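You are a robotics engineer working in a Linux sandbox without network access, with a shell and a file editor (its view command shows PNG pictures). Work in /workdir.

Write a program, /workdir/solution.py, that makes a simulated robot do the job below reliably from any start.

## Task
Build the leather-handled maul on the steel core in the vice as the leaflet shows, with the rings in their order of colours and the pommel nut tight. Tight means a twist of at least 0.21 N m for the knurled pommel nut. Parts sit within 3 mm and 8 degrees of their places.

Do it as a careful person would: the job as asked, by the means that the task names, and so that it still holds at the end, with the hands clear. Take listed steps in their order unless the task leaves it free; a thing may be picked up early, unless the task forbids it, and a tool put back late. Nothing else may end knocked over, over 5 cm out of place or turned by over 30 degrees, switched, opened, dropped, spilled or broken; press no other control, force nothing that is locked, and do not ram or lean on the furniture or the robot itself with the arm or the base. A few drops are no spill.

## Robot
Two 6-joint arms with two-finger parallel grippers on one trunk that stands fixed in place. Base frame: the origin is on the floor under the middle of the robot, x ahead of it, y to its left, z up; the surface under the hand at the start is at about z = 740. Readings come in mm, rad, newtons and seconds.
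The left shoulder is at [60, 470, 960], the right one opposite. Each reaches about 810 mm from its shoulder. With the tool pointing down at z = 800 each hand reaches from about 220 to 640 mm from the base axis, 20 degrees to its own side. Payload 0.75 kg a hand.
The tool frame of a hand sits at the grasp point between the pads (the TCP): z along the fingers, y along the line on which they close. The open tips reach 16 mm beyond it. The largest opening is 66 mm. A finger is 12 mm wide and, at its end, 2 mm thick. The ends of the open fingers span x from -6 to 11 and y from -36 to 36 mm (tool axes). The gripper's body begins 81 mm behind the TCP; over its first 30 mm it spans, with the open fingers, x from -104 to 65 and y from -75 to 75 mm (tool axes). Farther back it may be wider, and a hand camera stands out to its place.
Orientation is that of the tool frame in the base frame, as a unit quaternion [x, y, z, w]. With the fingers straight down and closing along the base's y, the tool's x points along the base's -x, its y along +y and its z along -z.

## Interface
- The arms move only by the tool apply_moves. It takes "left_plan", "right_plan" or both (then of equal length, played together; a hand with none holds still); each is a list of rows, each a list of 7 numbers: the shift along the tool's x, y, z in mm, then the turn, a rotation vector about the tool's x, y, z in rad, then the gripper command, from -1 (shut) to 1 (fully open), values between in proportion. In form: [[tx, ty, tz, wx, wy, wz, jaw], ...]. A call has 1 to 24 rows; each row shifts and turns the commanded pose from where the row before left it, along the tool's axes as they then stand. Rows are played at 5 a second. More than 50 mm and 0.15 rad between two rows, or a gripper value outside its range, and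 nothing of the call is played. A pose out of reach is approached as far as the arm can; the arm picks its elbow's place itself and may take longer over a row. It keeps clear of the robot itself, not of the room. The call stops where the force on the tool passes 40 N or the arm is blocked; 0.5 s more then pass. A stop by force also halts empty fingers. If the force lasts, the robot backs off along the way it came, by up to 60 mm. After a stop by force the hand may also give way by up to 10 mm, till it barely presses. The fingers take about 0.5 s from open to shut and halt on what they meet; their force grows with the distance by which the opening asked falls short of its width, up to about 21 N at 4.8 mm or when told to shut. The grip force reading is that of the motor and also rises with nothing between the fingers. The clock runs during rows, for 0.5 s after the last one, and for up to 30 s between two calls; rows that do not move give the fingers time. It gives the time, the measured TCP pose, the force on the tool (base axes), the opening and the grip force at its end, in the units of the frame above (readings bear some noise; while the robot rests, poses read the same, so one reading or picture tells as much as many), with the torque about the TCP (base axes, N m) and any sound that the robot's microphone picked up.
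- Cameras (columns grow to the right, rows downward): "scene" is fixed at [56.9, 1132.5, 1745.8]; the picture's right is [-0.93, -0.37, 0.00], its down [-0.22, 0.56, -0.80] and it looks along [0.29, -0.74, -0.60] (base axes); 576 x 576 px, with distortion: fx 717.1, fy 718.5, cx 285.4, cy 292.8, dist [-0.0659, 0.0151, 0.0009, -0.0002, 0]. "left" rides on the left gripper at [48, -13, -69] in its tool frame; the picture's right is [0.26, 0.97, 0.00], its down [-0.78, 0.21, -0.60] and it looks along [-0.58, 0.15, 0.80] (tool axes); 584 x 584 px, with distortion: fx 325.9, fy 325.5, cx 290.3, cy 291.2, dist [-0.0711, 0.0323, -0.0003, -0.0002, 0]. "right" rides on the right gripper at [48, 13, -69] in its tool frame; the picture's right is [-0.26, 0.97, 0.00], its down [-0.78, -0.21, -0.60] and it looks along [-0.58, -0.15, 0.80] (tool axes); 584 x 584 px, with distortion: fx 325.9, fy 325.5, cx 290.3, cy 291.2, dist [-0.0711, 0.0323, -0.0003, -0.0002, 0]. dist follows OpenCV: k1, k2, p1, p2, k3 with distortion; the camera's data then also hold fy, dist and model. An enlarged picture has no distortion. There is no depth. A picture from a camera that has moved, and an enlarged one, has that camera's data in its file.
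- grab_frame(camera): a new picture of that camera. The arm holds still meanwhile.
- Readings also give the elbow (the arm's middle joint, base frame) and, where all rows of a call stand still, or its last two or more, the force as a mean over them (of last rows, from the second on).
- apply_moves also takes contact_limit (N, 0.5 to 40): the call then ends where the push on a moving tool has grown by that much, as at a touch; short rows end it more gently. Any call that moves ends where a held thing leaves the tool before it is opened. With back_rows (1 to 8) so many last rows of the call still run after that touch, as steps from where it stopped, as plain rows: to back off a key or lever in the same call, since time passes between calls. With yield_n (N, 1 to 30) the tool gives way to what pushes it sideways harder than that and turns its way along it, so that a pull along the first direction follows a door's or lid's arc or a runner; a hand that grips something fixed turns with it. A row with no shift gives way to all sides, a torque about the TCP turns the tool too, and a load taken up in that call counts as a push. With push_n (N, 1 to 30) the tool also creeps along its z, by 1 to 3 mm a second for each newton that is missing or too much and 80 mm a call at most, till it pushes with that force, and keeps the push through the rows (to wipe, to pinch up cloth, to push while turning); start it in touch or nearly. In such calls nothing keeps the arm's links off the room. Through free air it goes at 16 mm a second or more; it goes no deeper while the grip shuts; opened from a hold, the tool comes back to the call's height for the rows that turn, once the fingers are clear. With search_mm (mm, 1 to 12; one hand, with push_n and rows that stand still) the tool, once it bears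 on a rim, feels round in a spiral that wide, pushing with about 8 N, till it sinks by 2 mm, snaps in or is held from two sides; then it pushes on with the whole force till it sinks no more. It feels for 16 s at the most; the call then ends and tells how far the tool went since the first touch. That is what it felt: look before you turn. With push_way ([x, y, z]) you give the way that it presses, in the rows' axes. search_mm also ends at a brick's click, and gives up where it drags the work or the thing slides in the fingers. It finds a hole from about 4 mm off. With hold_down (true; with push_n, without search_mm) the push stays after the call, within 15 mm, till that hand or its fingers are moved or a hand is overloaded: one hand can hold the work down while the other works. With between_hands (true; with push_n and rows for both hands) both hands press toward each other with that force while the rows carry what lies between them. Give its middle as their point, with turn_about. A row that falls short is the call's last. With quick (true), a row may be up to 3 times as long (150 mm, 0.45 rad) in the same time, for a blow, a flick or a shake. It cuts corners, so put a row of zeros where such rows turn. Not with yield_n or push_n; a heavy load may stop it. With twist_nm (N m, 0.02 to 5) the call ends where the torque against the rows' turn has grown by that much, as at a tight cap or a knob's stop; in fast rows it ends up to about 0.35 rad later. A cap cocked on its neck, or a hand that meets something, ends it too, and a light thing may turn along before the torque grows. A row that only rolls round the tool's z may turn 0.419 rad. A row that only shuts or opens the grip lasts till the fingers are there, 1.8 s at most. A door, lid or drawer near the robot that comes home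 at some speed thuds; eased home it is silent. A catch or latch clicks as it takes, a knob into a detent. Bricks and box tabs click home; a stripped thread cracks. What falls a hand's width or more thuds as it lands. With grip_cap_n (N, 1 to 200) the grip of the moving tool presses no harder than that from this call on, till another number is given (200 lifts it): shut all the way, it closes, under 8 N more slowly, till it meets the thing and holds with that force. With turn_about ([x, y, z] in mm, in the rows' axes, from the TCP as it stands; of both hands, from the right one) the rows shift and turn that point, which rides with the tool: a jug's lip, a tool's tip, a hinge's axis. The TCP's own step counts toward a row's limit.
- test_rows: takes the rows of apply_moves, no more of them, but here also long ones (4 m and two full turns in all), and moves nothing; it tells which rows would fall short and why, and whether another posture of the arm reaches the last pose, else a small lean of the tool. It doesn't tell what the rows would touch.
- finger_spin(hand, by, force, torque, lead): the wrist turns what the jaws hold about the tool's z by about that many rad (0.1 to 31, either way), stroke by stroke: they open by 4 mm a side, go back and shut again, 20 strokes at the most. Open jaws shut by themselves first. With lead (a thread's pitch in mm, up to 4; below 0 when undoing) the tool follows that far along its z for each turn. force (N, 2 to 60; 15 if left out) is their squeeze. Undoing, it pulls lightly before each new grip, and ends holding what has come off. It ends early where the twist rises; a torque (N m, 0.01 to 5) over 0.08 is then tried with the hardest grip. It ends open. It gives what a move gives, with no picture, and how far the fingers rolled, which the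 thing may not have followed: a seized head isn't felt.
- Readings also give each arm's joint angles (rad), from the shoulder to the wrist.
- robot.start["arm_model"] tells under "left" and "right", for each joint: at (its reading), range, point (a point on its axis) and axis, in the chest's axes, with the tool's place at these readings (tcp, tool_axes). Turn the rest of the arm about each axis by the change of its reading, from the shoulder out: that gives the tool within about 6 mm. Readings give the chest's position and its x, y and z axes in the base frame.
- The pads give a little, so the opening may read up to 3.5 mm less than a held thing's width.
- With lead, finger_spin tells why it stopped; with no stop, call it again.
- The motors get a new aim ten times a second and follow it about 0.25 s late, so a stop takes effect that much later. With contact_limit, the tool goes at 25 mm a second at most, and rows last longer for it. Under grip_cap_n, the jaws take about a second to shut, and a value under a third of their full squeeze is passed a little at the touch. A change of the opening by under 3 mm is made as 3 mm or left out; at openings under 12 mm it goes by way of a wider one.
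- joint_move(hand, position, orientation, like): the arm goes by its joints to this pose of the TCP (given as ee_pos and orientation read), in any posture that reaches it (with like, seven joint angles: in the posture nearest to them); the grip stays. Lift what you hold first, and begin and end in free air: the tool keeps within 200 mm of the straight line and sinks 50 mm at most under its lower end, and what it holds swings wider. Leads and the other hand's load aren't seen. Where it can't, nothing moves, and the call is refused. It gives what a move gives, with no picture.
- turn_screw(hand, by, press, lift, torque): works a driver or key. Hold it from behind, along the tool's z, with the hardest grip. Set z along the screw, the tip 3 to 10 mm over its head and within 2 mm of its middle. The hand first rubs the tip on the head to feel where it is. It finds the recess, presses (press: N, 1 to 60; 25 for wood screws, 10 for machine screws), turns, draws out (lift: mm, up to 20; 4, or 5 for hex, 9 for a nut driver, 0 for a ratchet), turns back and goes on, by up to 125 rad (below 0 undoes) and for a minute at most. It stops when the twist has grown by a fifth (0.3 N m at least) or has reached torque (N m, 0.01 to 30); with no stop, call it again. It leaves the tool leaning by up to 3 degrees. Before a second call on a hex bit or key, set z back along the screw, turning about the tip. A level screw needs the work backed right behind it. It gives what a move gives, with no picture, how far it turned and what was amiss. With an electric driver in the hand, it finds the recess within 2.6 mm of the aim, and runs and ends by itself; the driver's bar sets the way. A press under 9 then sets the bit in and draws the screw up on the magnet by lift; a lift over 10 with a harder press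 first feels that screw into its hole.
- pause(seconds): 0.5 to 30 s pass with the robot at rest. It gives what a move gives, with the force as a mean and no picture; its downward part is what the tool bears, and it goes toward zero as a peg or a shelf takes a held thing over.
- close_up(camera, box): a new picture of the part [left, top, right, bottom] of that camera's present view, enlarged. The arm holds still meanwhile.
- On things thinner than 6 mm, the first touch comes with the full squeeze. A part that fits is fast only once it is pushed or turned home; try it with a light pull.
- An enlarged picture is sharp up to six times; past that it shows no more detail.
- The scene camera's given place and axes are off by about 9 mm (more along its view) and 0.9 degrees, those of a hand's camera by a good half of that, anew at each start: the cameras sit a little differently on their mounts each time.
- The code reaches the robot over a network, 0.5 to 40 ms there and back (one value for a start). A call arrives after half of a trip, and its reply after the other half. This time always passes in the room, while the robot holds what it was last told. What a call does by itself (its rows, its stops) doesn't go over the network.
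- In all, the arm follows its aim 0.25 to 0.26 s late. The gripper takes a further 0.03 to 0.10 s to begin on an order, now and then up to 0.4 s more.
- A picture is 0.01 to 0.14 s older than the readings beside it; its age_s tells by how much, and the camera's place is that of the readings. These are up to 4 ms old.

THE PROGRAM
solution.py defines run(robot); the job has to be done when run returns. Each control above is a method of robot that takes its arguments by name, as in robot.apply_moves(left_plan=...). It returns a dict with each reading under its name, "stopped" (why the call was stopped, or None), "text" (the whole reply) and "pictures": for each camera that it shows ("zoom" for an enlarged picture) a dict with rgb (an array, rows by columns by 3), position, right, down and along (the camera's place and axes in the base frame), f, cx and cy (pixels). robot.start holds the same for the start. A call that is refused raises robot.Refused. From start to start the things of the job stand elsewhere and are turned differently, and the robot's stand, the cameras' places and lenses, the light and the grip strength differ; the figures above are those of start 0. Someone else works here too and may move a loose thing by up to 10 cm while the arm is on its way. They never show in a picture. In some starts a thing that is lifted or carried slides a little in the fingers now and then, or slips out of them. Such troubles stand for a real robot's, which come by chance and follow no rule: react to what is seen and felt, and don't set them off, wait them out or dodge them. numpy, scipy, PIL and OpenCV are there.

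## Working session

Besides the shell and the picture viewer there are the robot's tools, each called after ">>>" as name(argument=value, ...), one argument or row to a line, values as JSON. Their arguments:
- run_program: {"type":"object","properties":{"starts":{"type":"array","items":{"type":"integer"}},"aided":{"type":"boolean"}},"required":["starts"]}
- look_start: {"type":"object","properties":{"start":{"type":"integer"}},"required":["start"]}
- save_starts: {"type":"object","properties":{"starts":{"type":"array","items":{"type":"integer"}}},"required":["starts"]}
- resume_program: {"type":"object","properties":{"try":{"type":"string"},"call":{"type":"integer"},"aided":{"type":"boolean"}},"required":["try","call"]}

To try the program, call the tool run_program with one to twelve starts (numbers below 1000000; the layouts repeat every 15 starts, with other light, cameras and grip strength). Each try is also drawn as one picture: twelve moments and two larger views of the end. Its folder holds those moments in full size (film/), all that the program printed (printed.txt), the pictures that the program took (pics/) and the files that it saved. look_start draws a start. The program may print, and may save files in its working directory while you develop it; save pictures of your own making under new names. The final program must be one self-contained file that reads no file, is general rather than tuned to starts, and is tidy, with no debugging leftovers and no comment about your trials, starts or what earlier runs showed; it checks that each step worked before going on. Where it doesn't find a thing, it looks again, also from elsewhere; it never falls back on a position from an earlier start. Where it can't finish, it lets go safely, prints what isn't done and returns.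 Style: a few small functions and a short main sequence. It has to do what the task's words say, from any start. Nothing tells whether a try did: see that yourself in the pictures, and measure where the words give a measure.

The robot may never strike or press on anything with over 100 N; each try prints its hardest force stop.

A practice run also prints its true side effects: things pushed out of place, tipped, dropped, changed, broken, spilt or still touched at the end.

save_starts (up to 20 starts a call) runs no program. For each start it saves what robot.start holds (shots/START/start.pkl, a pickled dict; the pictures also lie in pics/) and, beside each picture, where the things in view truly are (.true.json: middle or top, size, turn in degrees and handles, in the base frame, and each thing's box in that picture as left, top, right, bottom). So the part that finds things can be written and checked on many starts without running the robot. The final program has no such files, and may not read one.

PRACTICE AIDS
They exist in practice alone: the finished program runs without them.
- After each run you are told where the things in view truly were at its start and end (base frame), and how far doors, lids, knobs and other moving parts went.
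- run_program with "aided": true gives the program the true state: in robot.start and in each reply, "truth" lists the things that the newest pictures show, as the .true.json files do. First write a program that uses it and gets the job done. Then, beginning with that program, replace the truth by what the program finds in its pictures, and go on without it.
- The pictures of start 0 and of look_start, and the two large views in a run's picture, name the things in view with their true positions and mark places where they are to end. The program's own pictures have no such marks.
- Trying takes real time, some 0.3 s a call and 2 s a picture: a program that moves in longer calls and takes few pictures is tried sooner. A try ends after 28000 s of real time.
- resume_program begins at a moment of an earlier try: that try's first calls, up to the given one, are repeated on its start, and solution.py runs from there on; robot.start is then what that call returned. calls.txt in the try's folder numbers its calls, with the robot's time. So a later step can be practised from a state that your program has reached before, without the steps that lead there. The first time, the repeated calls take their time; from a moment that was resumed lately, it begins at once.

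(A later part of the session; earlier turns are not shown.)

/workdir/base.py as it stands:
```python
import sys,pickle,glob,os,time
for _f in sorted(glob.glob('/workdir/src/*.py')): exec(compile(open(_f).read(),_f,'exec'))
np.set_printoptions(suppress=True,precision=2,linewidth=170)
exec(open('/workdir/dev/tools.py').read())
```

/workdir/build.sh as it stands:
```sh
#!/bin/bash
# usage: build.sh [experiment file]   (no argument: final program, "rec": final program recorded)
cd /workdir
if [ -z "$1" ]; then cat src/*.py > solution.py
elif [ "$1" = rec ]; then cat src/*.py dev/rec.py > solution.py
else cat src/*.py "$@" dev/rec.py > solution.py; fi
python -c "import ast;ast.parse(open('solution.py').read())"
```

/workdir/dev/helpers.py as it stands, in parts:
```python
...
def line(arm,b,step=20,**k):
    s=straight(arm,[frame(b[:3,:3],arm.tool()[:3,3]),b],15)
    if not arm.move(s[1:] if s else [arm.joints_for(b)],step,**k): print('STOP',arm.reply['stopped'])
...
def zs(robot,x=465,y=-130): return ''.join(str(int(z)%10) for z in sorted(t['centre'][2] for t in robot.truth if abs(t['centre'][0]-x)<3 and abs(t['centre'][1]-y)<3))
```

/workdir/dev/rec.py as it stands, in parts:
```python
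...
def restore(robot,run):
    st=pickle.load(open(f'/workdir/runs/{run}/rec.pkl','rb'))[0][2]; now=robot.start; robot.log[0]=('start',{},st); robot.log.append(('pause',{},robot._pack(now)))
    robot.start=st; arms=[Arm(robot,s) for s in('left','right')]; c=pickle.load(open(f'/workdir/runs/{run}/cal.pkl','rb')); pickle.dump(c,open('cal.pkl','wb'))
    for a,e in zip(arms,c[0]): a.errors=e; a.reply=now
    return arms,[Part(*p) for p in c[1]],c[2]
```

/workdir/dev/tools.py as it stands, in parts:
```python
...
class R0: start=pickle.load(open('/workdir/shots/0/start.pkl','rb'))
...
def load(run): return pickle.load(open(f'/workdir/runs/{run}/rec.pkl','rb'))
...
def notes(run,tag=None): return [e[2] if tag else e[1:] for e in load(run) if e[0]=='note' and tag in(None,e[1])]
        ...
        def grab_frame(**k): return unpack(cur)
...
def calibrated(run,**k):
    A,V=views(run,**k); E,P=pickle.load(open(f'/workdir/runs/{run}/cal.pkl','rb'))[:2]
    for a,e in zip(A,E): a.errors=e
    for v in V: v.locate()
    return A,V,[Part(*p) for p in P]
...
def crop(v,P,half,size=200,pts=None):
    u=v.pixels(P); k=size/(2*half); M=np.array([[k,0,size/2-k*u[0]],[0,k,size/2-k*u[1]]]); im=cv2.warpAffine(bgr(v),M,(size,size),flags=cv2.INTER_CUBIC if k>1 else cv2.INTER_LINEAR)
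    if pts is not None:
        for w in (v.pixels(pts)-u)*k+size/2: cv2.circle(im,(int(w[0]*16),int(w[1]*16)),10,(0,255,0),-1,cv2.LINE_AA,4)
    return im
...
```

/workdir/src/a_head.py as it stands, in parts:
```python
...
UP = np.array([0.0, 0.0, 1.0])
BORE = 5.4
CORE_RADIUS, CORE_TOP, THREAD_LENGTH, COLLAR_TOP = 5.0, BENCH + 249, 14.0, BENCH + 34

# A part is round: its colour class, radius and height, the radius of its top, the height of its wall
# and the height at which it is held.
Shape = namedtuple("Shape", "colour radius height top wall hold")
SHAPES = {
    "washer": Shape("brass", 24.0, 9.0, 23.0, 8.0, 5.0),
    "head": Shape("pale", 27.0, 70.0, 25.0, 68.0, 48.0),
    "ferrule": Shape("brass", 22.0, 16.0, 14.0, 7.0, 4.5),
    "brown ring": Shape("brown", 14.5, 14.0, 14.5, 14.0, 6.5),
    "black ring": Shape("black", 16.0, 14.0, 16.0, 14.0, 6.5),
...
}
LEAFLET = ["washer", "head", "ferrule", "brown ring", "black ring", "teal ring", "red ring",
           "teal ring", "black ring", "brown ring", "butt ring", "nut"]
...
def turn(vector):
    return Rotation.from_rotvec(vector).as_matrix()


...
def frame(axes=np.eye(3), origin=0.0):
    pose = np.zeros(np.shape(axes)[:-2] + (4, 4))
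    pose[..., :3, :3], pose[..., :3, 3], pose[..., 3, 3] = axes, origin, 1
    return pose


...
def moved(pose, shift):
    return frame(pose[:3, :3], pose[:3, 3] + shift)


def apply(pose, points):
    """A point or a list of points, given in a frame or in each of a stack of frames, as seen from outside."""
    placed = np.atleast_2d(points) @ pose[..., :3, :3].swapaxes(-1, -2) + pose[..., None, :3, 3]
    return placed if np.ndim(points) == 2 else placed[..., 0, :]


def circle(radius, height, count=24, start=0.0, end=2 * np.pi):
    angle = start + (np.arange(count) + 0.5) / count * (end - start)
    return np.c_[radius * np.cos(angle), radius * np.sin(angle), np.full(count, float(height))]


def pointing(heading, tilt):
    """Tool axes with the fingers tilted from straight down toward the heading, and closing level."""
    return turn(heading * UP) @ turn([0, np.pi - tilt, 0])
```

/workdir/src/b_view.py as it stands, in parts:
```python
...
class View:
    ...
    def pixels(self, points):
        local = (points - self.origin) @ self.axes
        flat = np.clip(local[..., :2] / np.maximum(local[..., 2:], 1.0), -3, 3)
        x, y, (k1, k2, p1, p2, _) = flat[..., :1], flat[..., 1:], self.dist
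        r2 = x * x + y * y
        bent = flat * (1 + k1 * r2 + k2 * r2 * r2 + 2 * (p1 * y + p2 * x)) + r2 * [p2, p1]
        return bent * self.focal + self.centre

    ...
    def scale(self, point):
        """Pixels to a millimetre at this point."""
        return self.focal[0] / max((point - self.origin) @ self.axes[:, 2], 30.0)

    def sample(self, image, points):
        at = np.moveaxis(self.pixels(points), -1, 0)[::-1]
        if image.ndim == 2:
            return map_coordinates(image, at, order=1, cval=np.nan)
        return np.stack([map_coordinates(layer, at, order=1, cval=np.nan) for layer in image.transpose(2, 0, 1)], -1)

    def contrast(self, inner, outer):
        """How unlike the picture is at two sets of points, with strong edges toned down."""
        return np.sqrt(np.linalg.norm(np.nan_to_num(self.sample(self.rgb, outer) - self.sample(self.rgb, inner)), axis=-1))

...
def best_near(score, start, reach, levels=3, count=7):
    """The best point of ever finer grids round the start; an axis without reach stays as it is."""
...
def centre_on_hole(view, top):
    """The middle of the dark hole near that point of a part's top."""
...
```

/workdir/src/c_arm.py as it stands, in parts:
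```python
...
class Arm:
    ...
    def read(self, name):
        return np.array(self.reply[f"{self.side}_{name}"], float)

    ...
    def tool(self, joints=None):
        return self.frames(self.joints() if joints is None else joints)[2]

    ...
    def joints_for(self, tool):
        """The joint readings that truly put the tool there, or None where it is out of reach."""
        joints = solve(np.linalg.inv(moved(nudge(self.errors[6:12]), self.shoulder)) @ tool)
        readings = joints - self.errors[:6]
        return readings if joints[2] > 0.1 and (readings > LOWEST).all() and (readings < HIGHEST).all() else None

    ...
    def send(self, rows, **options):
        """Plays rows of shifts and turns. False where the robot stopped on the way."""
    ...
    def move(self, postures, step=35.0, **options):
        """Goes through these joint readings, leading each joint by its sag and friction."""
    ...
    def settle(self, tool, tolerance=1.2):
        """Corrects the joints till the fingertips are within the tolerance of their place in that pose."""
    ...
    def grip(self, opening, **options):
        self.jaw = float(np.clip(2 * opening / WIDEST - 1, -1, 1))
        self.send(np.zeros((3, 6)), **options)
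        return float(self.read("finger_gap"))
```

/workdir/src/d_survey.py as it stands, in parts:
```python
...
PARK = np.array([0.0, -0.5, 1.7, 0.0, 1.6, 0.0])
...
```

>>> resume_program(
  try="029_start4",
  call=582,
  aided=true,
)

```text
start 4: the program ran to its end; ended at 1480 s after 121 calls; force stops 0; side effects: none; picture: runs/030_start4/film.png
truly, at the start (base frame, mm): wide brass washer middle [471.0, -274.0, 744.0], turned 51.0 degrees; maul head middle [378.0, -83.0, 775.0], turned -91.0 degrees; tapered brass ferrule middle [598.0, -354.0, 748.0], turned 166.0 degrees; leather handle ring middle [374.0, 11.0, 747.0], turned 60.0 degrees; leather handle ring middle [471.0, 238.0, 747.0], turned 162.0 degrees; leather handle ring middle [285.0, -374.0, 747.0], turned 52.0 degrees; leather handle ring middle [623.0, -247.0, 747.0], turned -59.0 degrees; leather handle ring middle [455.0, 90.0, 747.0], turned -97.0 degrees; leather handle ring middle [486.0, -413.0, 747.0], turned 111.0 degrees; leather handle ring middle [576.0, -103.0, 747.0], turned -98.0 degrees; steel butt ring middle [549.0, -231.0, 745.0], turned -39.0 degrees; knurled pommel nut middle [352.0, -294.0, 751.0], turned 48.0 degrees
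truly, at the end (base frame, mm): wide brass washer middle [465.0, -130.0, 778.0], turned 96.0 degrees; maul head middle [465.0, -130.0, 818.0], turned -112.0 degrees; tapered brass ferrule middle [465.0, -130.0, 861.0], turned -159.0 degrees; leather handle ring middle [465.0, -130.0, 876.0], turned 61.0 degrees; leather handle ring middle [465.0, -130.0, 890.0], turned 145.0 degrees; leather handle ring middle [465.0, -130.0, 932.0], turned 110.0 degrees; leather handle ring middle [465.0, -130.0, 918.0], turned -40.0 degrees; leather handle ring middle [465.0, -130.0, 904.0], turned -125.0 degrees; leather handle ring middle [465.0, -130.0, 946.0], turned 179.0 degrees; leather handle ring middle [465.0, -130.0, 959.0], turned -151.0 degrees; steel butt ring middle [465.0, -130.0, 971.0], turned -26.0 degrees; knurled pommel nut middle [465.0, -130.0, 988.0], turned 4.0 degrees; maul leaflet middle [797.0, -170.0, 873.0], turned -90.0 degrees
0 10.8 15910 126 | up 34.0 15910 126 | jaw 35.5 15910 126 | tilt 42.7 15910 126 | swing 13.1 15910 126 | grip 8.6 15910 125 | spin 7.9 15919 15 | open 8.9 15919 15 | 
swing 13.2 15919 15 | grip 8.9 15919 15 | spin 7.7 15919 -91 | open 8.9 15919 -91 | 
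swing 12.9 15919 -91 | grip 10.0 15919 -94 | spin 9.5 15918 155 | open 11.2 15918 155 | 
swing 15.1 15918 155 | grip 8.7 15918 154 | spin 8.2 15918 44 | open 10.2 15918 44 | 
swing 13.6 15918 44 | grip 9.1 15918 44 | STOP 9.3 26918 4 | open 9.3 26918 4 | 
swing 15.7 26918 4 | grip 8.2 26918 4 | STOP 8.3 26918 4 | open 8.2 26918 4 | 
swing 13.7 26918 4 | grip 8.6 26918 4 | STOP 8.6 26918 4 | open 8.4 26918 4 |
```

```bash
cd /workdir && cat > dev/e_nut14.py <<'EOF'
def run(robot):
    arms,P,tip=restore(robot,'015_start4'); b,a=arms; a.jaw=.45
    c=np.array([468.3,-123.8,976.3]); radial=np.arctan2(*(c-a.shoulder)[1::-1]); t=np.radians(28)
    def see(tag):
        robot.grab_frame(camera='scene'); n=[t for t in robot.truth if 'nut' in t['name']][0]; u=[t for t in robot.truth if 'butt' in t['name']][0]; print(tag,zs(robot)[7:],int(n['yaw']),int(u['yaw']),end=' | ')
    def pose(h,z):
        R=pointing(radial+np.radians(h),0); return frame(R,c+z*UP-R@[1.5,0,14.5])
    see('0'); line(a,moved(a.tool(),40*UP)); see('up'); a.move([PARK]); see('park'); robot.pause(seconds=20); see('wait')
    a.move([a.joints_for(pose(0,40))]); line(a,pose(0,11)); a.settle(pose(0,11),1); see('back'); a.grip(0); see('grip')
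    def roll(by,n):
        print()
        for i in range(n):
            a.send(np.array([[0,0,0,0,0,by],[0]*6,[0]*6])); see(int(100*a.read('moment')[2]))
    roll(.05,8); a.grip(48); a.settle(pose(-50,11),1); a.grip(0); roll(-.12,18); a.grip(48); see('open'); a.grip(0); roll(.12,18)
EOF
./build.sh dev/helpers.py dev/e_nut14.py; tail -1 runs/030_start4/calls.txt
```

```text
703 1479.6 s grab_frame
```

>>> resume_program(
  try="030_start4",
  call=703,
  aided=true,
)

```text
start 4: the program ran to its end; ended at 1602 s after 116 calls; force stops 0; side effects: maul nut is still touched; picture: runs/031_start4/film.png
truly, at the start (base frame, mm): wide brass washer middle [471.0, -274.0, 744.0], turned 51.0 degrees; maul head middle [378.0, -83.0, 775.0], turned -91.0 degrees; tapered brass ferrule middle [598.0, -354.0, 748.0], turned 166.0 degrees; leather handle ring middle [374.0, 11.0, 747.0], turned 60.0 degrees; leather handle ring middle [471.0, 238.0, 747.0], turned 162.0 degrees; leather handle ring middle [285.0, -374.0, 747.0], turned 52.0 degrees; leather handle ring middle [623.0, -247.0, 747.0], turned -59.0 degrees; leather handle ring middle [455.0, 90.0, 747.0], turned -97.0 degrees; leather handle ring middle [486.0, -413.0, 747.0], turned 111.0 degrees; leather handle ring middle [576.0, -103.0, 747.0], turned -98.0 degrees; steel butt ring middle [549.0, -231.0, 745.0], turned -39.0 degrees; knurled pommel nut middle [352.0, -294.0, 751.0], turned 48.0 degrees
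truly, at the end (base frame, mm): wide brass washer middle [465.0, -130.0, 778.0], turned 99.0 degrees; maul head middle [465.0, -130.0, 818.0], turned -109.0 degrees; tapered brass ferrule middle [465.0, -130.0, 861.0], turned -155.0 degrees; leather handle ring middle [465.0, -130.0, 876.0], turned 65.0 degrees; leather handle ring middle [465.0, -130.0, 890.0], turned 149.0 degrees; leather handle ring middle [465.0, -130.0, 932.0], turned 115.0 degrees; leather handle ring middle [465.0, -130.0, 918.0], turned -36.0 degrees; leather handle ring middle [465.0, -130.0, 904.0], turned -121.0 degrees; leather handle ring middle [465.0, -130.0, 946.0], turned -176.0 degrees; leather handle ring middle [465.0, -130.0, 959.0], turned -145.0 degrees; steel butt ring middle [465.0, -130.0, 971.0], turned -19.0 degrees; knurled pommel nut middle [465.0, -130.0, 988.0], turned 12.0 degrees; maul leaflet middle [797.0, -170.0, 873.0], turned -90.0 degrees
0 26918 4 -26 | up 26918 4 -26 | park 6918 4 -26 | wait 6918 4 -26 | back 26918 4 -26 | grip 26918 4 -26 | 
33 26918 4 -26 | 33 26918 4 -26 | 27 26918 4 -26 | 23 26918 4 -26 | 20 26918 4 -26 | 11 26918 4 -26 | 17 26918 4 -26 | 39 26918 4 -26 | 
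-37 26918 5 -25 | -27 26918 5 -24 | -27 26918 6 -24 | -7 26918 6 -24 | -39 26918 6 -24 | -36 26918 7 -23 | -28 26918 8 -22 | -18 26918 8 -22 | -15 26918 8 -22 | -48 26918 9 -21 | -34 26918 10 -20 | -17 26918 10 -20 | -26 26918 11 -20 | -39 26918 11 -19 | -4 26918 12 -19 | -2 26918 12 -19 | -2 26918 12 -19 | -8 26918 12 -19 | open 26918 12 -19 | 
7 26918 12 -19 | 9 26918 12 -19 | 7 26918 12 -19 | 4 26918 12 -19 | 0 26918 12 -19 | 2 26918 12 -19 | 6 26918 12 -19 | 7 26918 12 -19 | 4 26918 12 -19 | 5 26918 12 -19 | 7 26918 12 -19 | 4 26918 12 -19 | 2 26918 12 -19 | 7 26918 12 -19 | 6 26918 12 -19 | 6 26918 12 -19 | 3 26918 12 -19 | 5 26918 12 -19 |
```

```bash
cd /workdir && for r in 015_start2 015_start4; do grep -v ^room runs/$r/printed.txt | sed -e 's/ d \[.*| seen/ seen/' -e 's/stopped in row 3 ([a-z]* hand): //' -e 's/; the commanded pose is now the measured one//' -e 's/it sank and bears again, or is held from two sides/SANK/' | cut -c1-170; done; python - <<'EOF'
from base import *
ks=set()
for run in('023_start4','031_start4','015_start4','021_start4','015_start2'):
    for e in load(run):
        if e[0]!='note': ks|={k for k in e[2] if not k.startswith(('left','right'))}
print(ks)
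EOF
```

```text
[0.15 0.3 ] [468.6, 15.8, 988.9]
washe l 50 seen [0.5, 0.3] at [-0.2, -0.0, 5.2] in [-0.0, 1.7, -49.9] 15.7  end 0.4
head l 50 seen [1.3, -1.1] at [2.0, -1.4, 3.1] in [0.1, -1.3, -77.5] 9.7  end 1.9
ferru l 50 seen [0.0, 1.1] at [-0.1, -0.1, 3.6] in [-0.1, 0.3, -65.6] 12.5  end 0.2
brown l 50 seen [0.2, 1.0] at [-0.0, 0.7, 4.2] in [-0.4, 0.2, -73.0] 15.9  end 1.8
black l 40 seen [0.1, 0.9] at [0.3, 1.0, 5.3] in [0.1, 1.2, -58.3] 12.6  end 0.3
teal  l 46 seen [0.2, 1.2] at [0.9, 1.5, 3.3] in [0.5, 0.1, -54.6] 12.6  end -0.1
red r r 30 seen [0.5, 1.0] at [-0.5, 4.0, 5.3] in [0.2, 1.2, -14.7] 9.8 SANK end 8.2
teal  l 40 seen [0.2, 0.8] at [0.1, 1.0, 2.7] in [-0.1, 0.8, -64.2] 21.6  end -0.7
black r 46 seen [1.3, 1.5] at [0.5, 2.0, 3.0] in [0.9, 1.3, -14.6] 4.3 SANK end 33.8
brown l 30 d [-0.2, 0.7] e [-1.2, 4.7, 35.4] 13 gap -29.0
[0.17 0.35] [467.5, -124.5, 988.7]
washe r 50 seen [0.0, 2.0] at [1.3, 2.1, 3.3] in [0.7, 1.3, -13.6] 5.5 SANK end 1.9
head r 50 seen [1.5, -0.2] at [1.8, 0.4, 3.1] in [2.0, 0.6, -39.6] 5.7 SANK end 2.9
ferru r 50 seen [0.1, 0.6] at [-0.5, 1.3, 3.9] in [0.5, 0.3, -74.4] 12.6  end 1.5
brown r 40 seen [1.3, 0.9] at [1.7, 0.4, 4.4] in [0.6, 0.2, -15.0] 7.5 SANK end 4.0
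black l 50 seen [0.2, 0.6] at [1.0, -0.2, 4.1] in [1.3, -1.6, -10.5] 5.0 SANK end -0.4
teal  r 30 seen [0.4, 1.0] at [1.6, 1.8, 4.3] in [0.5, 0.7, -54.9] 13.7  end 0.3
red r r 20 seen [-1.8, 0.0] at [-2.4, 0.7, 4.8] in [0.2, 0.6, -58.4] 12.5  end 0.2
teal  r 30 seen [0.3, 0.9] at [0.7, 1.2, 2.8] in [0.6, 1.2, -14.1] 4.3 SANK end 2.3
black r 40 seen [1.4, 1.4] at [2.5, 1.8, 4.7] in [1.8, 1.2, -14.1] 4.9 SANK end 33.9
brown r 40 seen [1.1, 1.4] at [0.5, 0.9, 3.8] in [1.2, 1.9, -7.1] 8.2 SANK end 20.4
butt  r 20 seen [0.0, 0.8] at [0.7, -0.1, 4.6] in [0.7, 1.2, -21.9] 5.1 SANK end 0.6
{'2.28 times; it has an f, cx and cy of its own', '2.52 times; it has an f, cx and cy of its own', '1.47 times; it has an f, cx and cy of its own', '1.37 times; it has an f, cx and cy of its own', '1.86 times; it has an f, cx and cy of its own', 'stopped in row 3 (right hand)', '2.03 times; it has an f, cx and cy of its own', '2.21 times; it has an f, cx and cy of its own', '2.01 times; it has an f, cx and cy of its own', 'stopped', '2.45 times; it has an f, cx and cy of its own', '1.70 times; it has an f, cx and cy of its own', '2.46 times; it has an f, cx and cy of its own', '1.72 times; it has an f, cx and cy of its own', 'pictures', 'arm_model', '2.38 times; it has an f, cx and cy of its own', 'fingers rolled', '2.17 times; it has an f, cx and cy of its own', '2.00 times; it has an f, cx and cy of its own', 'text', 'strokes', '2.39 times; it has an f, cx and cy of its own', '2.56 times; it has an f, cx and cy of its own', 'chest axes', '2.29 times; it has an f, cx and cy of its own', 'truth', '2.57 times; it has an f, cx and cy of its own', '1.71 times; it has an f, cx and cy of its own', '2.48 times; it has an f, cx and cy of its own', '1.87 times; it has an f, cx and cy of its own', '2.59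 times; it has an f, cx and cy of its own', 'clock', '1.80 times; it has an f, cx and cy of its own', '1.77 times; it has an f, cx and cy of its own', '2.23 times; it has an f, cx and cy of its own', '1.75 times; it has an f, cx and cy of its own', 'chest position', '2.60 times; it has an f, cx and cy of its own', '2.22 times; it has an f, cx and cy of its own', '2.63 times; it has an f, cx and cy of its own', 'the left tool went since the first touch', '2.13 times; it has an f, cx and cy of its own', '1.97 times; it has an f, cx and cy of its own', '2.72 times; it has an f, cx and cy of its own', 'stopped in row 3 (left hand)', '2.08 times; it has an f, cx and cy of its own', '2.50 times; it has an f, cx and cy of its own', '2.10 times; it has an f, cx and cy of its own', '2.74 times; it has an f, cx and cy of its own', 'the right tool went since the first touch', '1.78 times; it has an f, cx and cy of its own', '2.67 times; it has an f, cx and cy of its own', 'taken'}
```

```bash
cd /workdir && cat > src/b_wfit.py <<'EOF'
def body(shape, count=36):
    """Points on the rims of a part, in its own frame."""
    return np.r_[circle(shape.radius, 0.4, count), circle(shape.radius, shape.wall - 0.2, count),
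                 circle(shape.top, shape.height, count)]


def outline_score(view, shape, poses, blur):
    """How well the part's outline and hole lie on edges of the picture, for each of its poses."""
    ways, rays = circle(1, 0, 120)[:, :2], circle(1, 0, 60)[:, :2]
    rims = view.pixels(apply(poses, body(shape)))
    middles = rims.mean(1, keepdims=True)
    extent = ((rims - middles) @ ways.T).max(1)
    edge = middles + rays * (extent[:, None] / np.maximum(rays @ ways.T, 1e-3)).min(2)[..., None]
    side = max(1.2, blur * view.scale(poses[0, :3, 3])) * rays
    score = view.contrast(edge - side, edge + side).mean(1)
    if shape is not SHAPES["nut"]:
        inner, outer = (view.pixels(apply(poses, circle(BORE + way * max(blur, 0.5), shape.height))) for way in (-1, 1))
        score += 0.3 * view.contrast(inner, outer).mean(1)
    return score


def fit_outline(view, shape, pose_of, reach):
    """The change, within its reach, for which the part's pose fits the picture best; and how well it fits."""
    change, reach = np.zeros(len(reach)), np.array(reach, float)
    for _ in range(5):
        change, score = best_near(lambda changes: outline_score(view, shape, pose_of(changes), reach.max() / 5), change, reach, 1)
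        reach /= 2
    return change, score
EOF
python - <<'EOF'
import re
s=open('/workdir/src/b_view.py').read()
s=s.replace('''    def sample(self, image, points):
        at = np.moveaxis(self.pixels(points), -1, 0)[::-1]
''','''    def sample(self, image, points):
        """The image's values at points in space, or at pixels."""
        at = np.moveaxis(self.pixels(points) if points.shape[-1] == 3 else points, -1, 0)[::-1]
''')
open('/workdir/src/b_view.py','w').write(s)
EOF
cat > tfit.py <<'EOF'
from base import *
ims=[]
for run in('015_start2','015_start4','029_start4'):
    A,V,P=calibrated(run); byc={v.call:v for v in V}; off=1 if run[:3]=='029' else 0
    for tag,d in notes(run):
        if tag not in('lift','hover') or d[0]+off not in byc: continue
        v=byc[d[0]+off]; k,foot,axis=d[1:]; sh=SHAPES[k]; T=v.arm.tool(v.joints)
        G=frame(np.c_[np.cross([0,1,0],axis),[0,1,0],axis],foot); pin=np.array([0,0,sh.hold])
        def pose_of(c):
            R=turn(c[:,2:]*[0,.03,0]); return T@G@frame(R,pin-R@pin+np.c_[c[:,0],0*c[:,0],c[:,1]])
        t=time.time(); c,s=fit_outline(v,sh,pose_of,[7,7,7]); 
        print(run[-1],tag,k[:6],c.round(1),round(s,1),round(time.time()-t,1),end=' | ' if tag=='lift' else '\n')
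        if tag=='hover': ims.append(crop(v,apply(T@G,[0,0,sh.height/2]),292,220,apply(pose_of(c[None])[0],np.r_[body(sh,24),circle(BORE,sh.height,12)]))[::-1,::-1])
ims+=[ims[0]*0]*(21-len(ims))
cv2.imwrite('v/m.png',np.vstack([np.hstack(ims[i:i+7]) for i in(0,7,14)]))
EOF
python tfit.py
```

```text
2 lift washer [ 0.1  0.1 -0.3] 13.8 0.2 | 2 hover washer [-0.7  0.3  0. ] 9.7 0.1
2 lift head [ 4.7  4.1 -4.2] 6.0 0.1 | 2 hover head [-1.2  1.  -1.5] 7.0 0.1
2 lift ferrul [-1.3  0.   0.1] 8.4 0.1 | 2 hover ferrul [-1.6  0.   0.3] 12.4 0.1
2 lift brown  [-1.3  0.9 -0.4] 8.3 0.1 | 2 hover brown  [-2.9  1.2  0.4] 11.7 0.1
2 lift black  [-1.3  0.   0.7] 10.7 0.1 | 2 hover black  [-1.  -0.1  0.6] 11.0 0.1
2 lift teal r [-1.8  0.3  0.1] 11.0 0.1 | 2 hover teal r [-1.9  0.3  0.3] 10.5 0.1
2 lift red ri [0.4 0.9 0.1] 9.9 0.1 | 2 hover red ri [0.6 0.7 0.1] 13.9 0.1
2 lift teal r [-0.7  0.4  0.3] 10.5 0.1 | 2 hover teal r [-0.7  0.4  0.3] 11.8 0.1
2 lift black  [-0.3  0.6 -0.4] 10.3 0.1 | 2 hover black  [ 0.   0.3 -0.1] 13.7 0.1
4 lift washer [-0.4  0.9 -0.4] 13.2 0.1 | 4 hover washer [ 1.6  0.4 -0.6] 9.9 0.1
4 lift head [0.  0.9 0.1] 6.7 0.1 | 4 hover head [ 1.6 -0.6  1.2] 6.3 0.1
4 lift ferrul [-1.   0.6 -0.4] 12.2 0.1 | 4 hover ferrul [ 0.4  0.3 -1. ] 12.5 0.1
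4 lift brown  [-3.6  1.8  5.8] 9.0 0.1 | 4 hover brown  [-3.8  1.9  5.7] 9.9 0.1
4 lift black  [-1.6  0.1  0. ] 10.1 0.1 | 4 hover black  [-2.5  0.3  0.3] 9.6 0.1
4 lift teal r [-0.1  0.4 -0.1] 13.2 0.1 | 4 hover teal r [-0.1  0.3 -0.3] 13.6 0.1
4 lift red ri [ 0.3  0.  -0.1] 11.4 0.1 | 4 hover red ri [ 0.3  0.  -0.1] 10.7 0.1
4 lift teal r [ 0.4  0.  -0.1] 12.0 0.1 | 4 hover teal r [ 0.4  0.  -0.3] 12.3 0.1
4 lift black  [-0.7  0.3 -0.1] 10.9 0.1 | 4 hover black  [-1.   0.4 -0.1] 13.3 0.1
4 lift brown  [-0.6  1.2 -0.4] 10.8 0.1 | 4 hover brown  [-0.7  1.2 -0.4] 12.8 0.1
4 lift butt r [ 0.4  0.4 -0.4] 14.6 0.1 | 4 hover butt r [ 0.3  0.6 -0.1] 13.9 0.1
4 lift nut [-0.9 -0.1  3.9] 5.9 0.1 | 4 hover nut [ 0.6 -0.6 -6.6] 7.1 0.1
```

View /workdir/v/m.png

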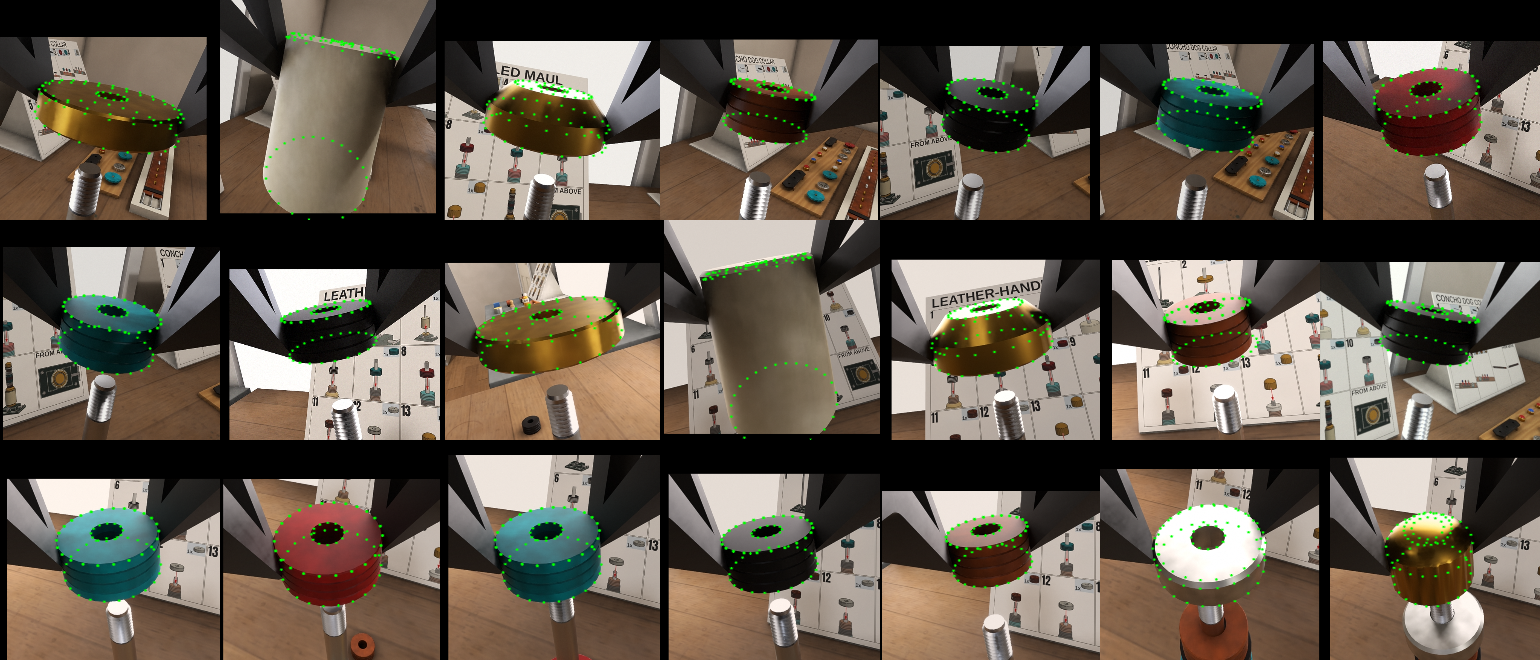

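```bash
cd /workdir && cat > src/b_wfit.py <<'EOF'
def body(shape, count=36):
    """Points on the rims of a part, in its own frame."""
    return np.concatenate([circle(radius, height, count) for radius, height in shape.rims])


def outline_score(view, shape, poses, blur):
    """How well the part's outline and hole lie on edges of the picture, for each of its poses."""
    ways, rays = circle(1, 0, 120)[:, :2], circle(1, 0, 60)[:, :2]
    rims = view.pixels(apply(poses, body(shape)))
    middles = rims.mean(1, keepdims=True)
    extent = ((rims - middles) @ ways.T).max(1)
    edge = middles + rays * (extent[:, None] / np.maximum(rays @ ways.T, 1e-3)).min(2)[..., None]
    side = max(1.2, blur * view.scale(poses[0, :3, 3])) * rays
    score = view.contrast(edge - side, edge + side).mean(1)
    if shape is not SHAPES["nut"]:
        inner, outer = (view.pixels(apply(poses, circle(BORE + way * max(blur, 0.5), shape.height))) for way in (-1, 1))
        score += 0.3 * view.contrast(inner, outer).mean(1)
    return score


def fit_outline(view, shape, pose, reach):
    """The pose near this one that fits the picture best, and how well. Reach: three shifts and a roll about y."""
    def changed(changes):
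        axes, middle = turn(changes[:, 3:] * [0, 0.03, 0]), shape.hold * UP
        return pose @ frame(axes, middle - axes @ middle + changes[:, :3])

    def score(changes):
        return outline_score(view, shape, changed(changes), reach.max() / 4) - 0.12 * np.log1p(changes ** 2).sum(1)

    change, reach = np.zeros(4), np.array(reach, float)
    for _ in range(7):
        change, best = best_near(score, change, reach, 1, 5)
        reach *= 0.58
    return changed(change[None])[0], best
EOF
python - <<'EOF'
s=open('/workdir/src/a_head.py').read()
a=s.index('# A part is round'); b=s.index('LEAFLET =')
s=s[:a]+'''

class Shape:
    """A round part: its colour class, the height at which it is held, and its rims as (radius, height)."""

    def __init__(self, colour, hold, *rims):
        self.colour, self.hold, self.rims = colour, hold, rims
        self.radius, self.wall = max(rims)
        self.top, self.height = rims[-1]


SHAPES = {
    "washer": Shape("brass", 5.0, (23, 0), (24, 1), (24, 8), (23, 9)),
    "head": Shape("pale", 48.0, (25, 0), (27, 2), (27, 68), (25, 70)),
    "ferrule": Shape("brass", 4.5, (22, 0.3), (22, 7), (14, 16)),
    "brown ring": Shape("brown", 6.5, (14.5, 0.3), (14.5, 13.9)),
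    "black ring": Shape("black", 6.5, (16, 0.3), (16, 13.9)),
    "teal ring": Shape("teal", 6.5, (17, 0.3), (17, 13.9)),
    "red ring": Shape("red", 6.5, (17.5, 0.3), (17.5, 13.9)),
    "butt ring": Shape("pale", 5.0, (17, 0), (18, 1), (18, 8.7), (16.5, 10)),
    "nut": Shape("brass", 10.0, (14, 0), (15, 1), (15, 16.5), (11, 20.5), (5, 22.6)),
}
'''+s[b:]
s=s.replace('BENCH + 34\n\n\n\n','BENCH + 34\n\n\n')
open('/workdir/src/a_head.py','w').write(s)
EOF
cat > tfit.py <<'EOF'
from base import *
ims=[]
for run in('015_start2','015_start4','029_start4','017_start4','019_start4'):
    A,V,P=calibrated(run); byc={v.call:v for v in V}; off=0 if run[:3]=='015' else 1
    for tag,d in notes(run):
        if tag not in('table','lift','hover') or d[0]+off not in byc: continue
        v=byc[d[0]+off]; k=d[1]; sh=SHAPES[k]; T=v.arm.tool(v.joints)
        if tag=='table':
            G=frame(origin=d[2]); F,s=fit_outline(v,sh,G,[7,7,0,0]); h=centre_on_hole(v,d[2]+sh.height*UP)
            print('\n',run[-1],k[:6].ljust(6),(F[:2,3]-d[2][:2]).round(1),(h-F[:3,3])[:2].round(1),round(s,1),end=' | ')
        else:
            foot,axis=d[2:]; G=T@frame(np.c_[np.cross([0,1,0],axis),[0,1,0],axis],foot)
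            t=time.time(); F,s=fit_outline(v,sh,G,[7,2,7,7]); D=np.linalg.inv(G)@F
            print(D[:3,3].round(1),round(np.degrees(D[0,2])),round(s,1),end=' | ')
        if k=='nut' or tag=='table' and k in('head','washer','ferrule','butt ring','brown ring') and run=='015_start4': ims.append(crop(v,apply(F,[0,0,sh.height/2]),220,250,apply(F,body(sh,16)))[::-1,::-1])
print(time.time()-t)
ims+=[ims[0]*0]*(21-len(ims))
cv2.imwrite('v/m.png',np.vstack([np.hstack(ims[i:i+6]) for i in(0,6)]))
EOF
python tfit.py
```

```text
 2 washer [0.7 1. ] [-0.4 -0. ] 11.0 | [0.1 0.3 0.1] 0 15.4 | [-0.3  0.3  0.1] 0 10.9 | 
 2 head   [ 1.4 -0.5] [-0.2  0. ] 11.0 | [-0.4  0.4  4.2] -1 7.3 | [-1.2  0.5  0.6] 1 8.8 | 
 2 ferrul [1. 0.] [-0.2  0.1] 6.3 | [-0.7  0.3 -0.1] 0 8.5 | [-1.   0.2 -0.1] 0 13.0 | 
 2 brown  [1.3 0.2] [ 0.2 -0.3] 7.7 | [0.5 0.6 1.6] -7 7.4 | [2.  0.5 0.1] -2 9.2 | 
 2 black  [-0.4  1.3] [ 0.3 -0.1] 7.6 | [-0.2  0.4 -0.4] 0 11.9 | [-0.2  0.4 -0.4] 0 11.5 | 
 2 teal r [0.7 0.2] [ 0.1 -0.3] 9.6 | [-0.9  0.5  0.1] 0 11.1 | [-1.5  0.3  0.3] 0 10.9 | 
 2 red ri [0.  0.5] [0.  0.2] 9.6 | [ 0.8 -0.1  0.7] 0 10.2 | [ 0.9 -0.2  0.6] 0 14.4 | 
 2 teal r [1. 0.] [ 0.2 -0.2] 11.0 | [0.1 0.4 0.2] 0 11.3 | [0.2 0.4 0.1] 0 12.4 | 
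 2 black  [-0.1  0.4] [-0.1  0.4] 9.7 | [-0.4 -0.2  0.7] -1 10.7 | [ 0.7 -0.2  0.2] -1 13.6 | 
 2 brown  [0.  0.8] [-0.2 -0.1] 7.6 | 
 4 washer [2.  1.7] [-0.3 -0.4] 10.6 | [-0.2 -0.   0.8] -1 12.9 | [-0.5  0.3  0.9] -1 11.4 | 
 4 head   [2.2 1.3] [-0.3 -0. ] 10.0 | [-0.8  0.5  1. ] 0 7.0 | [-0.1 -0.2 -1.1] 0 5.6 | 
 4 ferrul [1.3 0.3] [ 0.1 -0. ] 9.1 | [ 0.  -0.3  0.4] -1 11.2 | [ 1.7 -0.1  0.1] -2 11.4 | 
 4 brown  [0.8 0.9] [0.3 0.1] 10.8 | [-0.   0.2  1.6] 0 13.2 | [-0.2  0.3  1.7] 0 15.0 | 
 4 black  [0.8 0.9] [ 0.2 -0.2] 12.1 | [-0.9  0.6  0.1] 0 10.6 | [-0.5  0.6  0. ] -1 10.1 | 
 4 teal r [0.2 0.9] [0.2 0.2] 12.4 | [-0.2  0.2  0.7] 0 14.0 | [-0.1  0.1  0.4] 0 14.1 | 
 4 red ri [0.4 1. ] [0.1 0. ] 9.5 | [-0.   0.2  0.4] 0 12.0 | [0.1 0.3 0.3] 0 11.7 | 
 4 teal r [0.8 0.9] [ 0.3 -0. ] 11.1 | [0.2 0.2 0.3] 0 12.6 | [0.1 0.2 0.3] 0 13.0 | 
 4 black  [0.9 0.1] [ 0.3 -0.1] 10.1 | [-0.8  0.3  0.5] 0 11.6 | [-1.5  0.2  0.7] 0 14.0 | 
 4 brown  [-0.4  1.6] [0.1 0.2] 7.7 | [-1.   0.2  1.4] 0 11.1 | [-1.1  0.2  1.4] 0 13.6 | 
 4 butt r [0.2 0.9] [0.3 0.1] 12.1 | [ 7.4 -1.5 -3. ] 11 10.0 | [0.7 0.2 0.1] -2 13.8 | 
 4 nut    [0.1 0.8] [-6.1  1.4] 5.0 | [-1.7  0.3  0.8] 0 7.6 | [-1.8  0.3  0.9] 0 9.3 | 
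 4 nut    [0.  0.8] [-5.   0.9] 4.7 | [-1.4  0.2  0.6] 0 6.0 | [-1.5  0.2  0.8] 0 10.2 | 
 4 nut    [-0.1  0.7] [-5.7  1. ] 4.5 | [-1.   0.2  0.8] 0 6.1 | [-1.3  0.2  0.8] 0 9.2 | 0.41324758529663086
```

View /workdir/v/m.png

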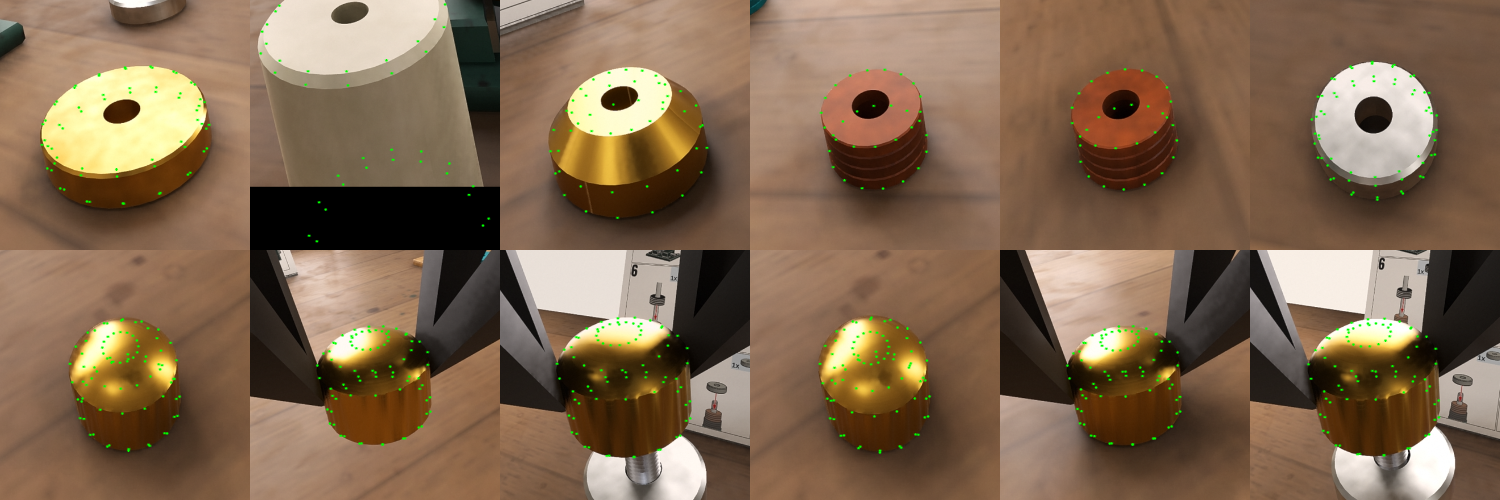

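```bash
cd /workdir && python - <<'EOF'
s=open('/workdir/src/b_wfit.py').read()
a=s.index('    def score(changes):')
s=s[:a]+'''    def score(changes, blur):
        return outline_score(view, shape, changed(changes), blur) - 0.12 * np.log1p(changes ** 2).sum(1)

    dice, fits = np.random.default_rng(0), []
    for share in (0.6, 0.4, 0.15):
        changes = dice.normal(size=(240, 4)) * reach * share
        for blur in 2 * share * 0.7 ** np.arange(9):
            kept = changes[score(changes, blur).argsort()[-24:]]
            changes = np.r_[kept, kept[-6:].mean(0) + dice.normal(size=(140, 24)) @ (kept - kept.mean(0)) / 4.5]
        fits.append(kept[-1])
    scores = score(np.array(fits), 0.25)
    return changed(np.array(fits))[scores.argmax()], scores.max()
'''
open('/workdir/src/b_wfit.py','w').write(s)
EOF
python tfit.py
```

```text
 2 washer [0.7 1.1] [-0.4 -0.1] 11.4 | [-0.2  0.3  0.2] 0 15.8 | [-0.2  0.4  0.1] 0 11.6 | 
 2 head   [ 1.3 -0.4] [-0.2 -0.1] 11.4 | [-0.3  0.4  3.2] -1 7.6 | [-1.3  0.5  0.6] 1 8.9 | 
 2 ferrul [ 1.1 -0. ] [-0.2  0.2] 6.5 | [ 0.1  0.3 -0.3] 0 9.1 | [ 0.2  0.6 -0.3] 0 15.2 | 
 2 brown  [1.3 0.2] [ 0.2 -0.3] 7.9 | [-1.6  0.4  1. ] 0 9.4 | [-2.1  0.1  1.1] 0 12.2 | 
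 2 black  [-0.2  1.2] [0.2 0. ] 8.5 | [-0.1  0.5 -0.4] 0 12.2 | [-0.1  0.4 -0.4] 0 12.0 | 
 2 teal r [0.7 0.2] [ 0.1 -0.3] 10.1 | [-2.4 -0.   0.6] 1 11.8 | [-1.4  0.3  0.3] 0 11.8 | 
 2 red ri [-0.   0.5] [0.1 0.1] 9.8 | [ 0.8 -0.1  0.7] 0 10.3 | [ 1.  -0.2  0.6] 0 14.2 | 
 2 teal r [ 1.1 -0. ] [ 0.2 -0.2] 11.5 | [0.1 0.4 0.2] 0 11.8 | [0.2 0.4 0.1] 0 13.0 | 
 2 black  [-0.1  0.4] [-0.1  0.3] 9.7 | [-0.5 -0.2  0.7] -1 10.6 | [-1.  -0.1  0.7] 0 15.9 | 
 2 brown  [-0.1  0.8] [-0.  -0.2] 8.1 | 
 4 washer [2.  1.6] [-0.3 -0.3] 11.2 | [-1.6  0.4  1.2] 0 14.4 | [-1.6  0.4  1.2] 0 13.2 | 
 4 head   [2.2 1.3] [-0.3  0. ] 10.5 | [-1.   0.5  0.9] 0 7.6 | [-2.   0.7  1. ] 1 6.6 | 
 4 ferrul [1.4 0.2] [0.1 0.1] 9.3 | [-0.9  0.1  0.6] -1 13.1 | [-0.8  0.2  0.6] -1 14.7 | 
 4 brown  [0.8 1. ] [0.3 0.1] 11.0 | [-0.1  0.2  1.7] 0 13.7 | [-0.2  0.3  1.7] 0 15.4 | 
 4 black  [0.8 0.9] [ 0.2 -0.2] 12.7 | [-1.2  0.5  0.1] 0 11.6 | [-0.8  0.5  0.1] 0 11.5 | 
 4 teal r [0.2 1. ] [0.2 0.2] 13.1 | [-0.2  0.2  0.7] 0 14.6 | [-0.2  0.1  0.5] 0 15.1 | 
 4 red ri [0.4 1. ] [0.1 0.1] 9.8 | [-0.   0.2  0.4] 0 12.3 | [-0.   0.3  0.4] 0 12.3 | 
 4 teal r [0.8 1. ] [ 0.3 -0. ] 11.7 | [0.2 0.2 0.3] 0 13.2 | [0.3 0.1 0.2] 0 13.8 | 
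 4 black  [1.  0.1] [ 0.3 -0.1] 10.4 | [-0.9  0.3  0.5] 0 11.9 | [-1.5  0.2  0.7] 0 14.7 | 
 4 brown  [-0.3  1.6] [-0.   0.3] 8.0 | [-1.   0.2  1.4] 0 11.4 | [-1.2  0.2  1.5] 0 14.3 | 
 4 butt r [0.2 0.9] [0.3 0.1] 12.5 | [0.1 0.2 0.6] -1 15.1 | [0.1 0.1 0.7] -1 14.7 | 
 4 nut    [0.1 0.8] [-6.   1.4] 5.4 | [-1.5  0.3  0.8] 0 8.1 | [-1.6  0.3  0.9] 0 10.0 | 
 4 nut    [0.  0.7] [-5.  1.] 5.0 | [-1.4  0.2  0.6] 0 6.4 | [-1.6  0.2  0.8] 0 10.9 | 
 4 nut    [-0.1  0.8] [-5.7  0.9] 4.9 | [-1.1  0.2  0.8] 0 6.5 | [-1.4  0.2  0.9] 0 9.9 | 0.4359455108642578
```

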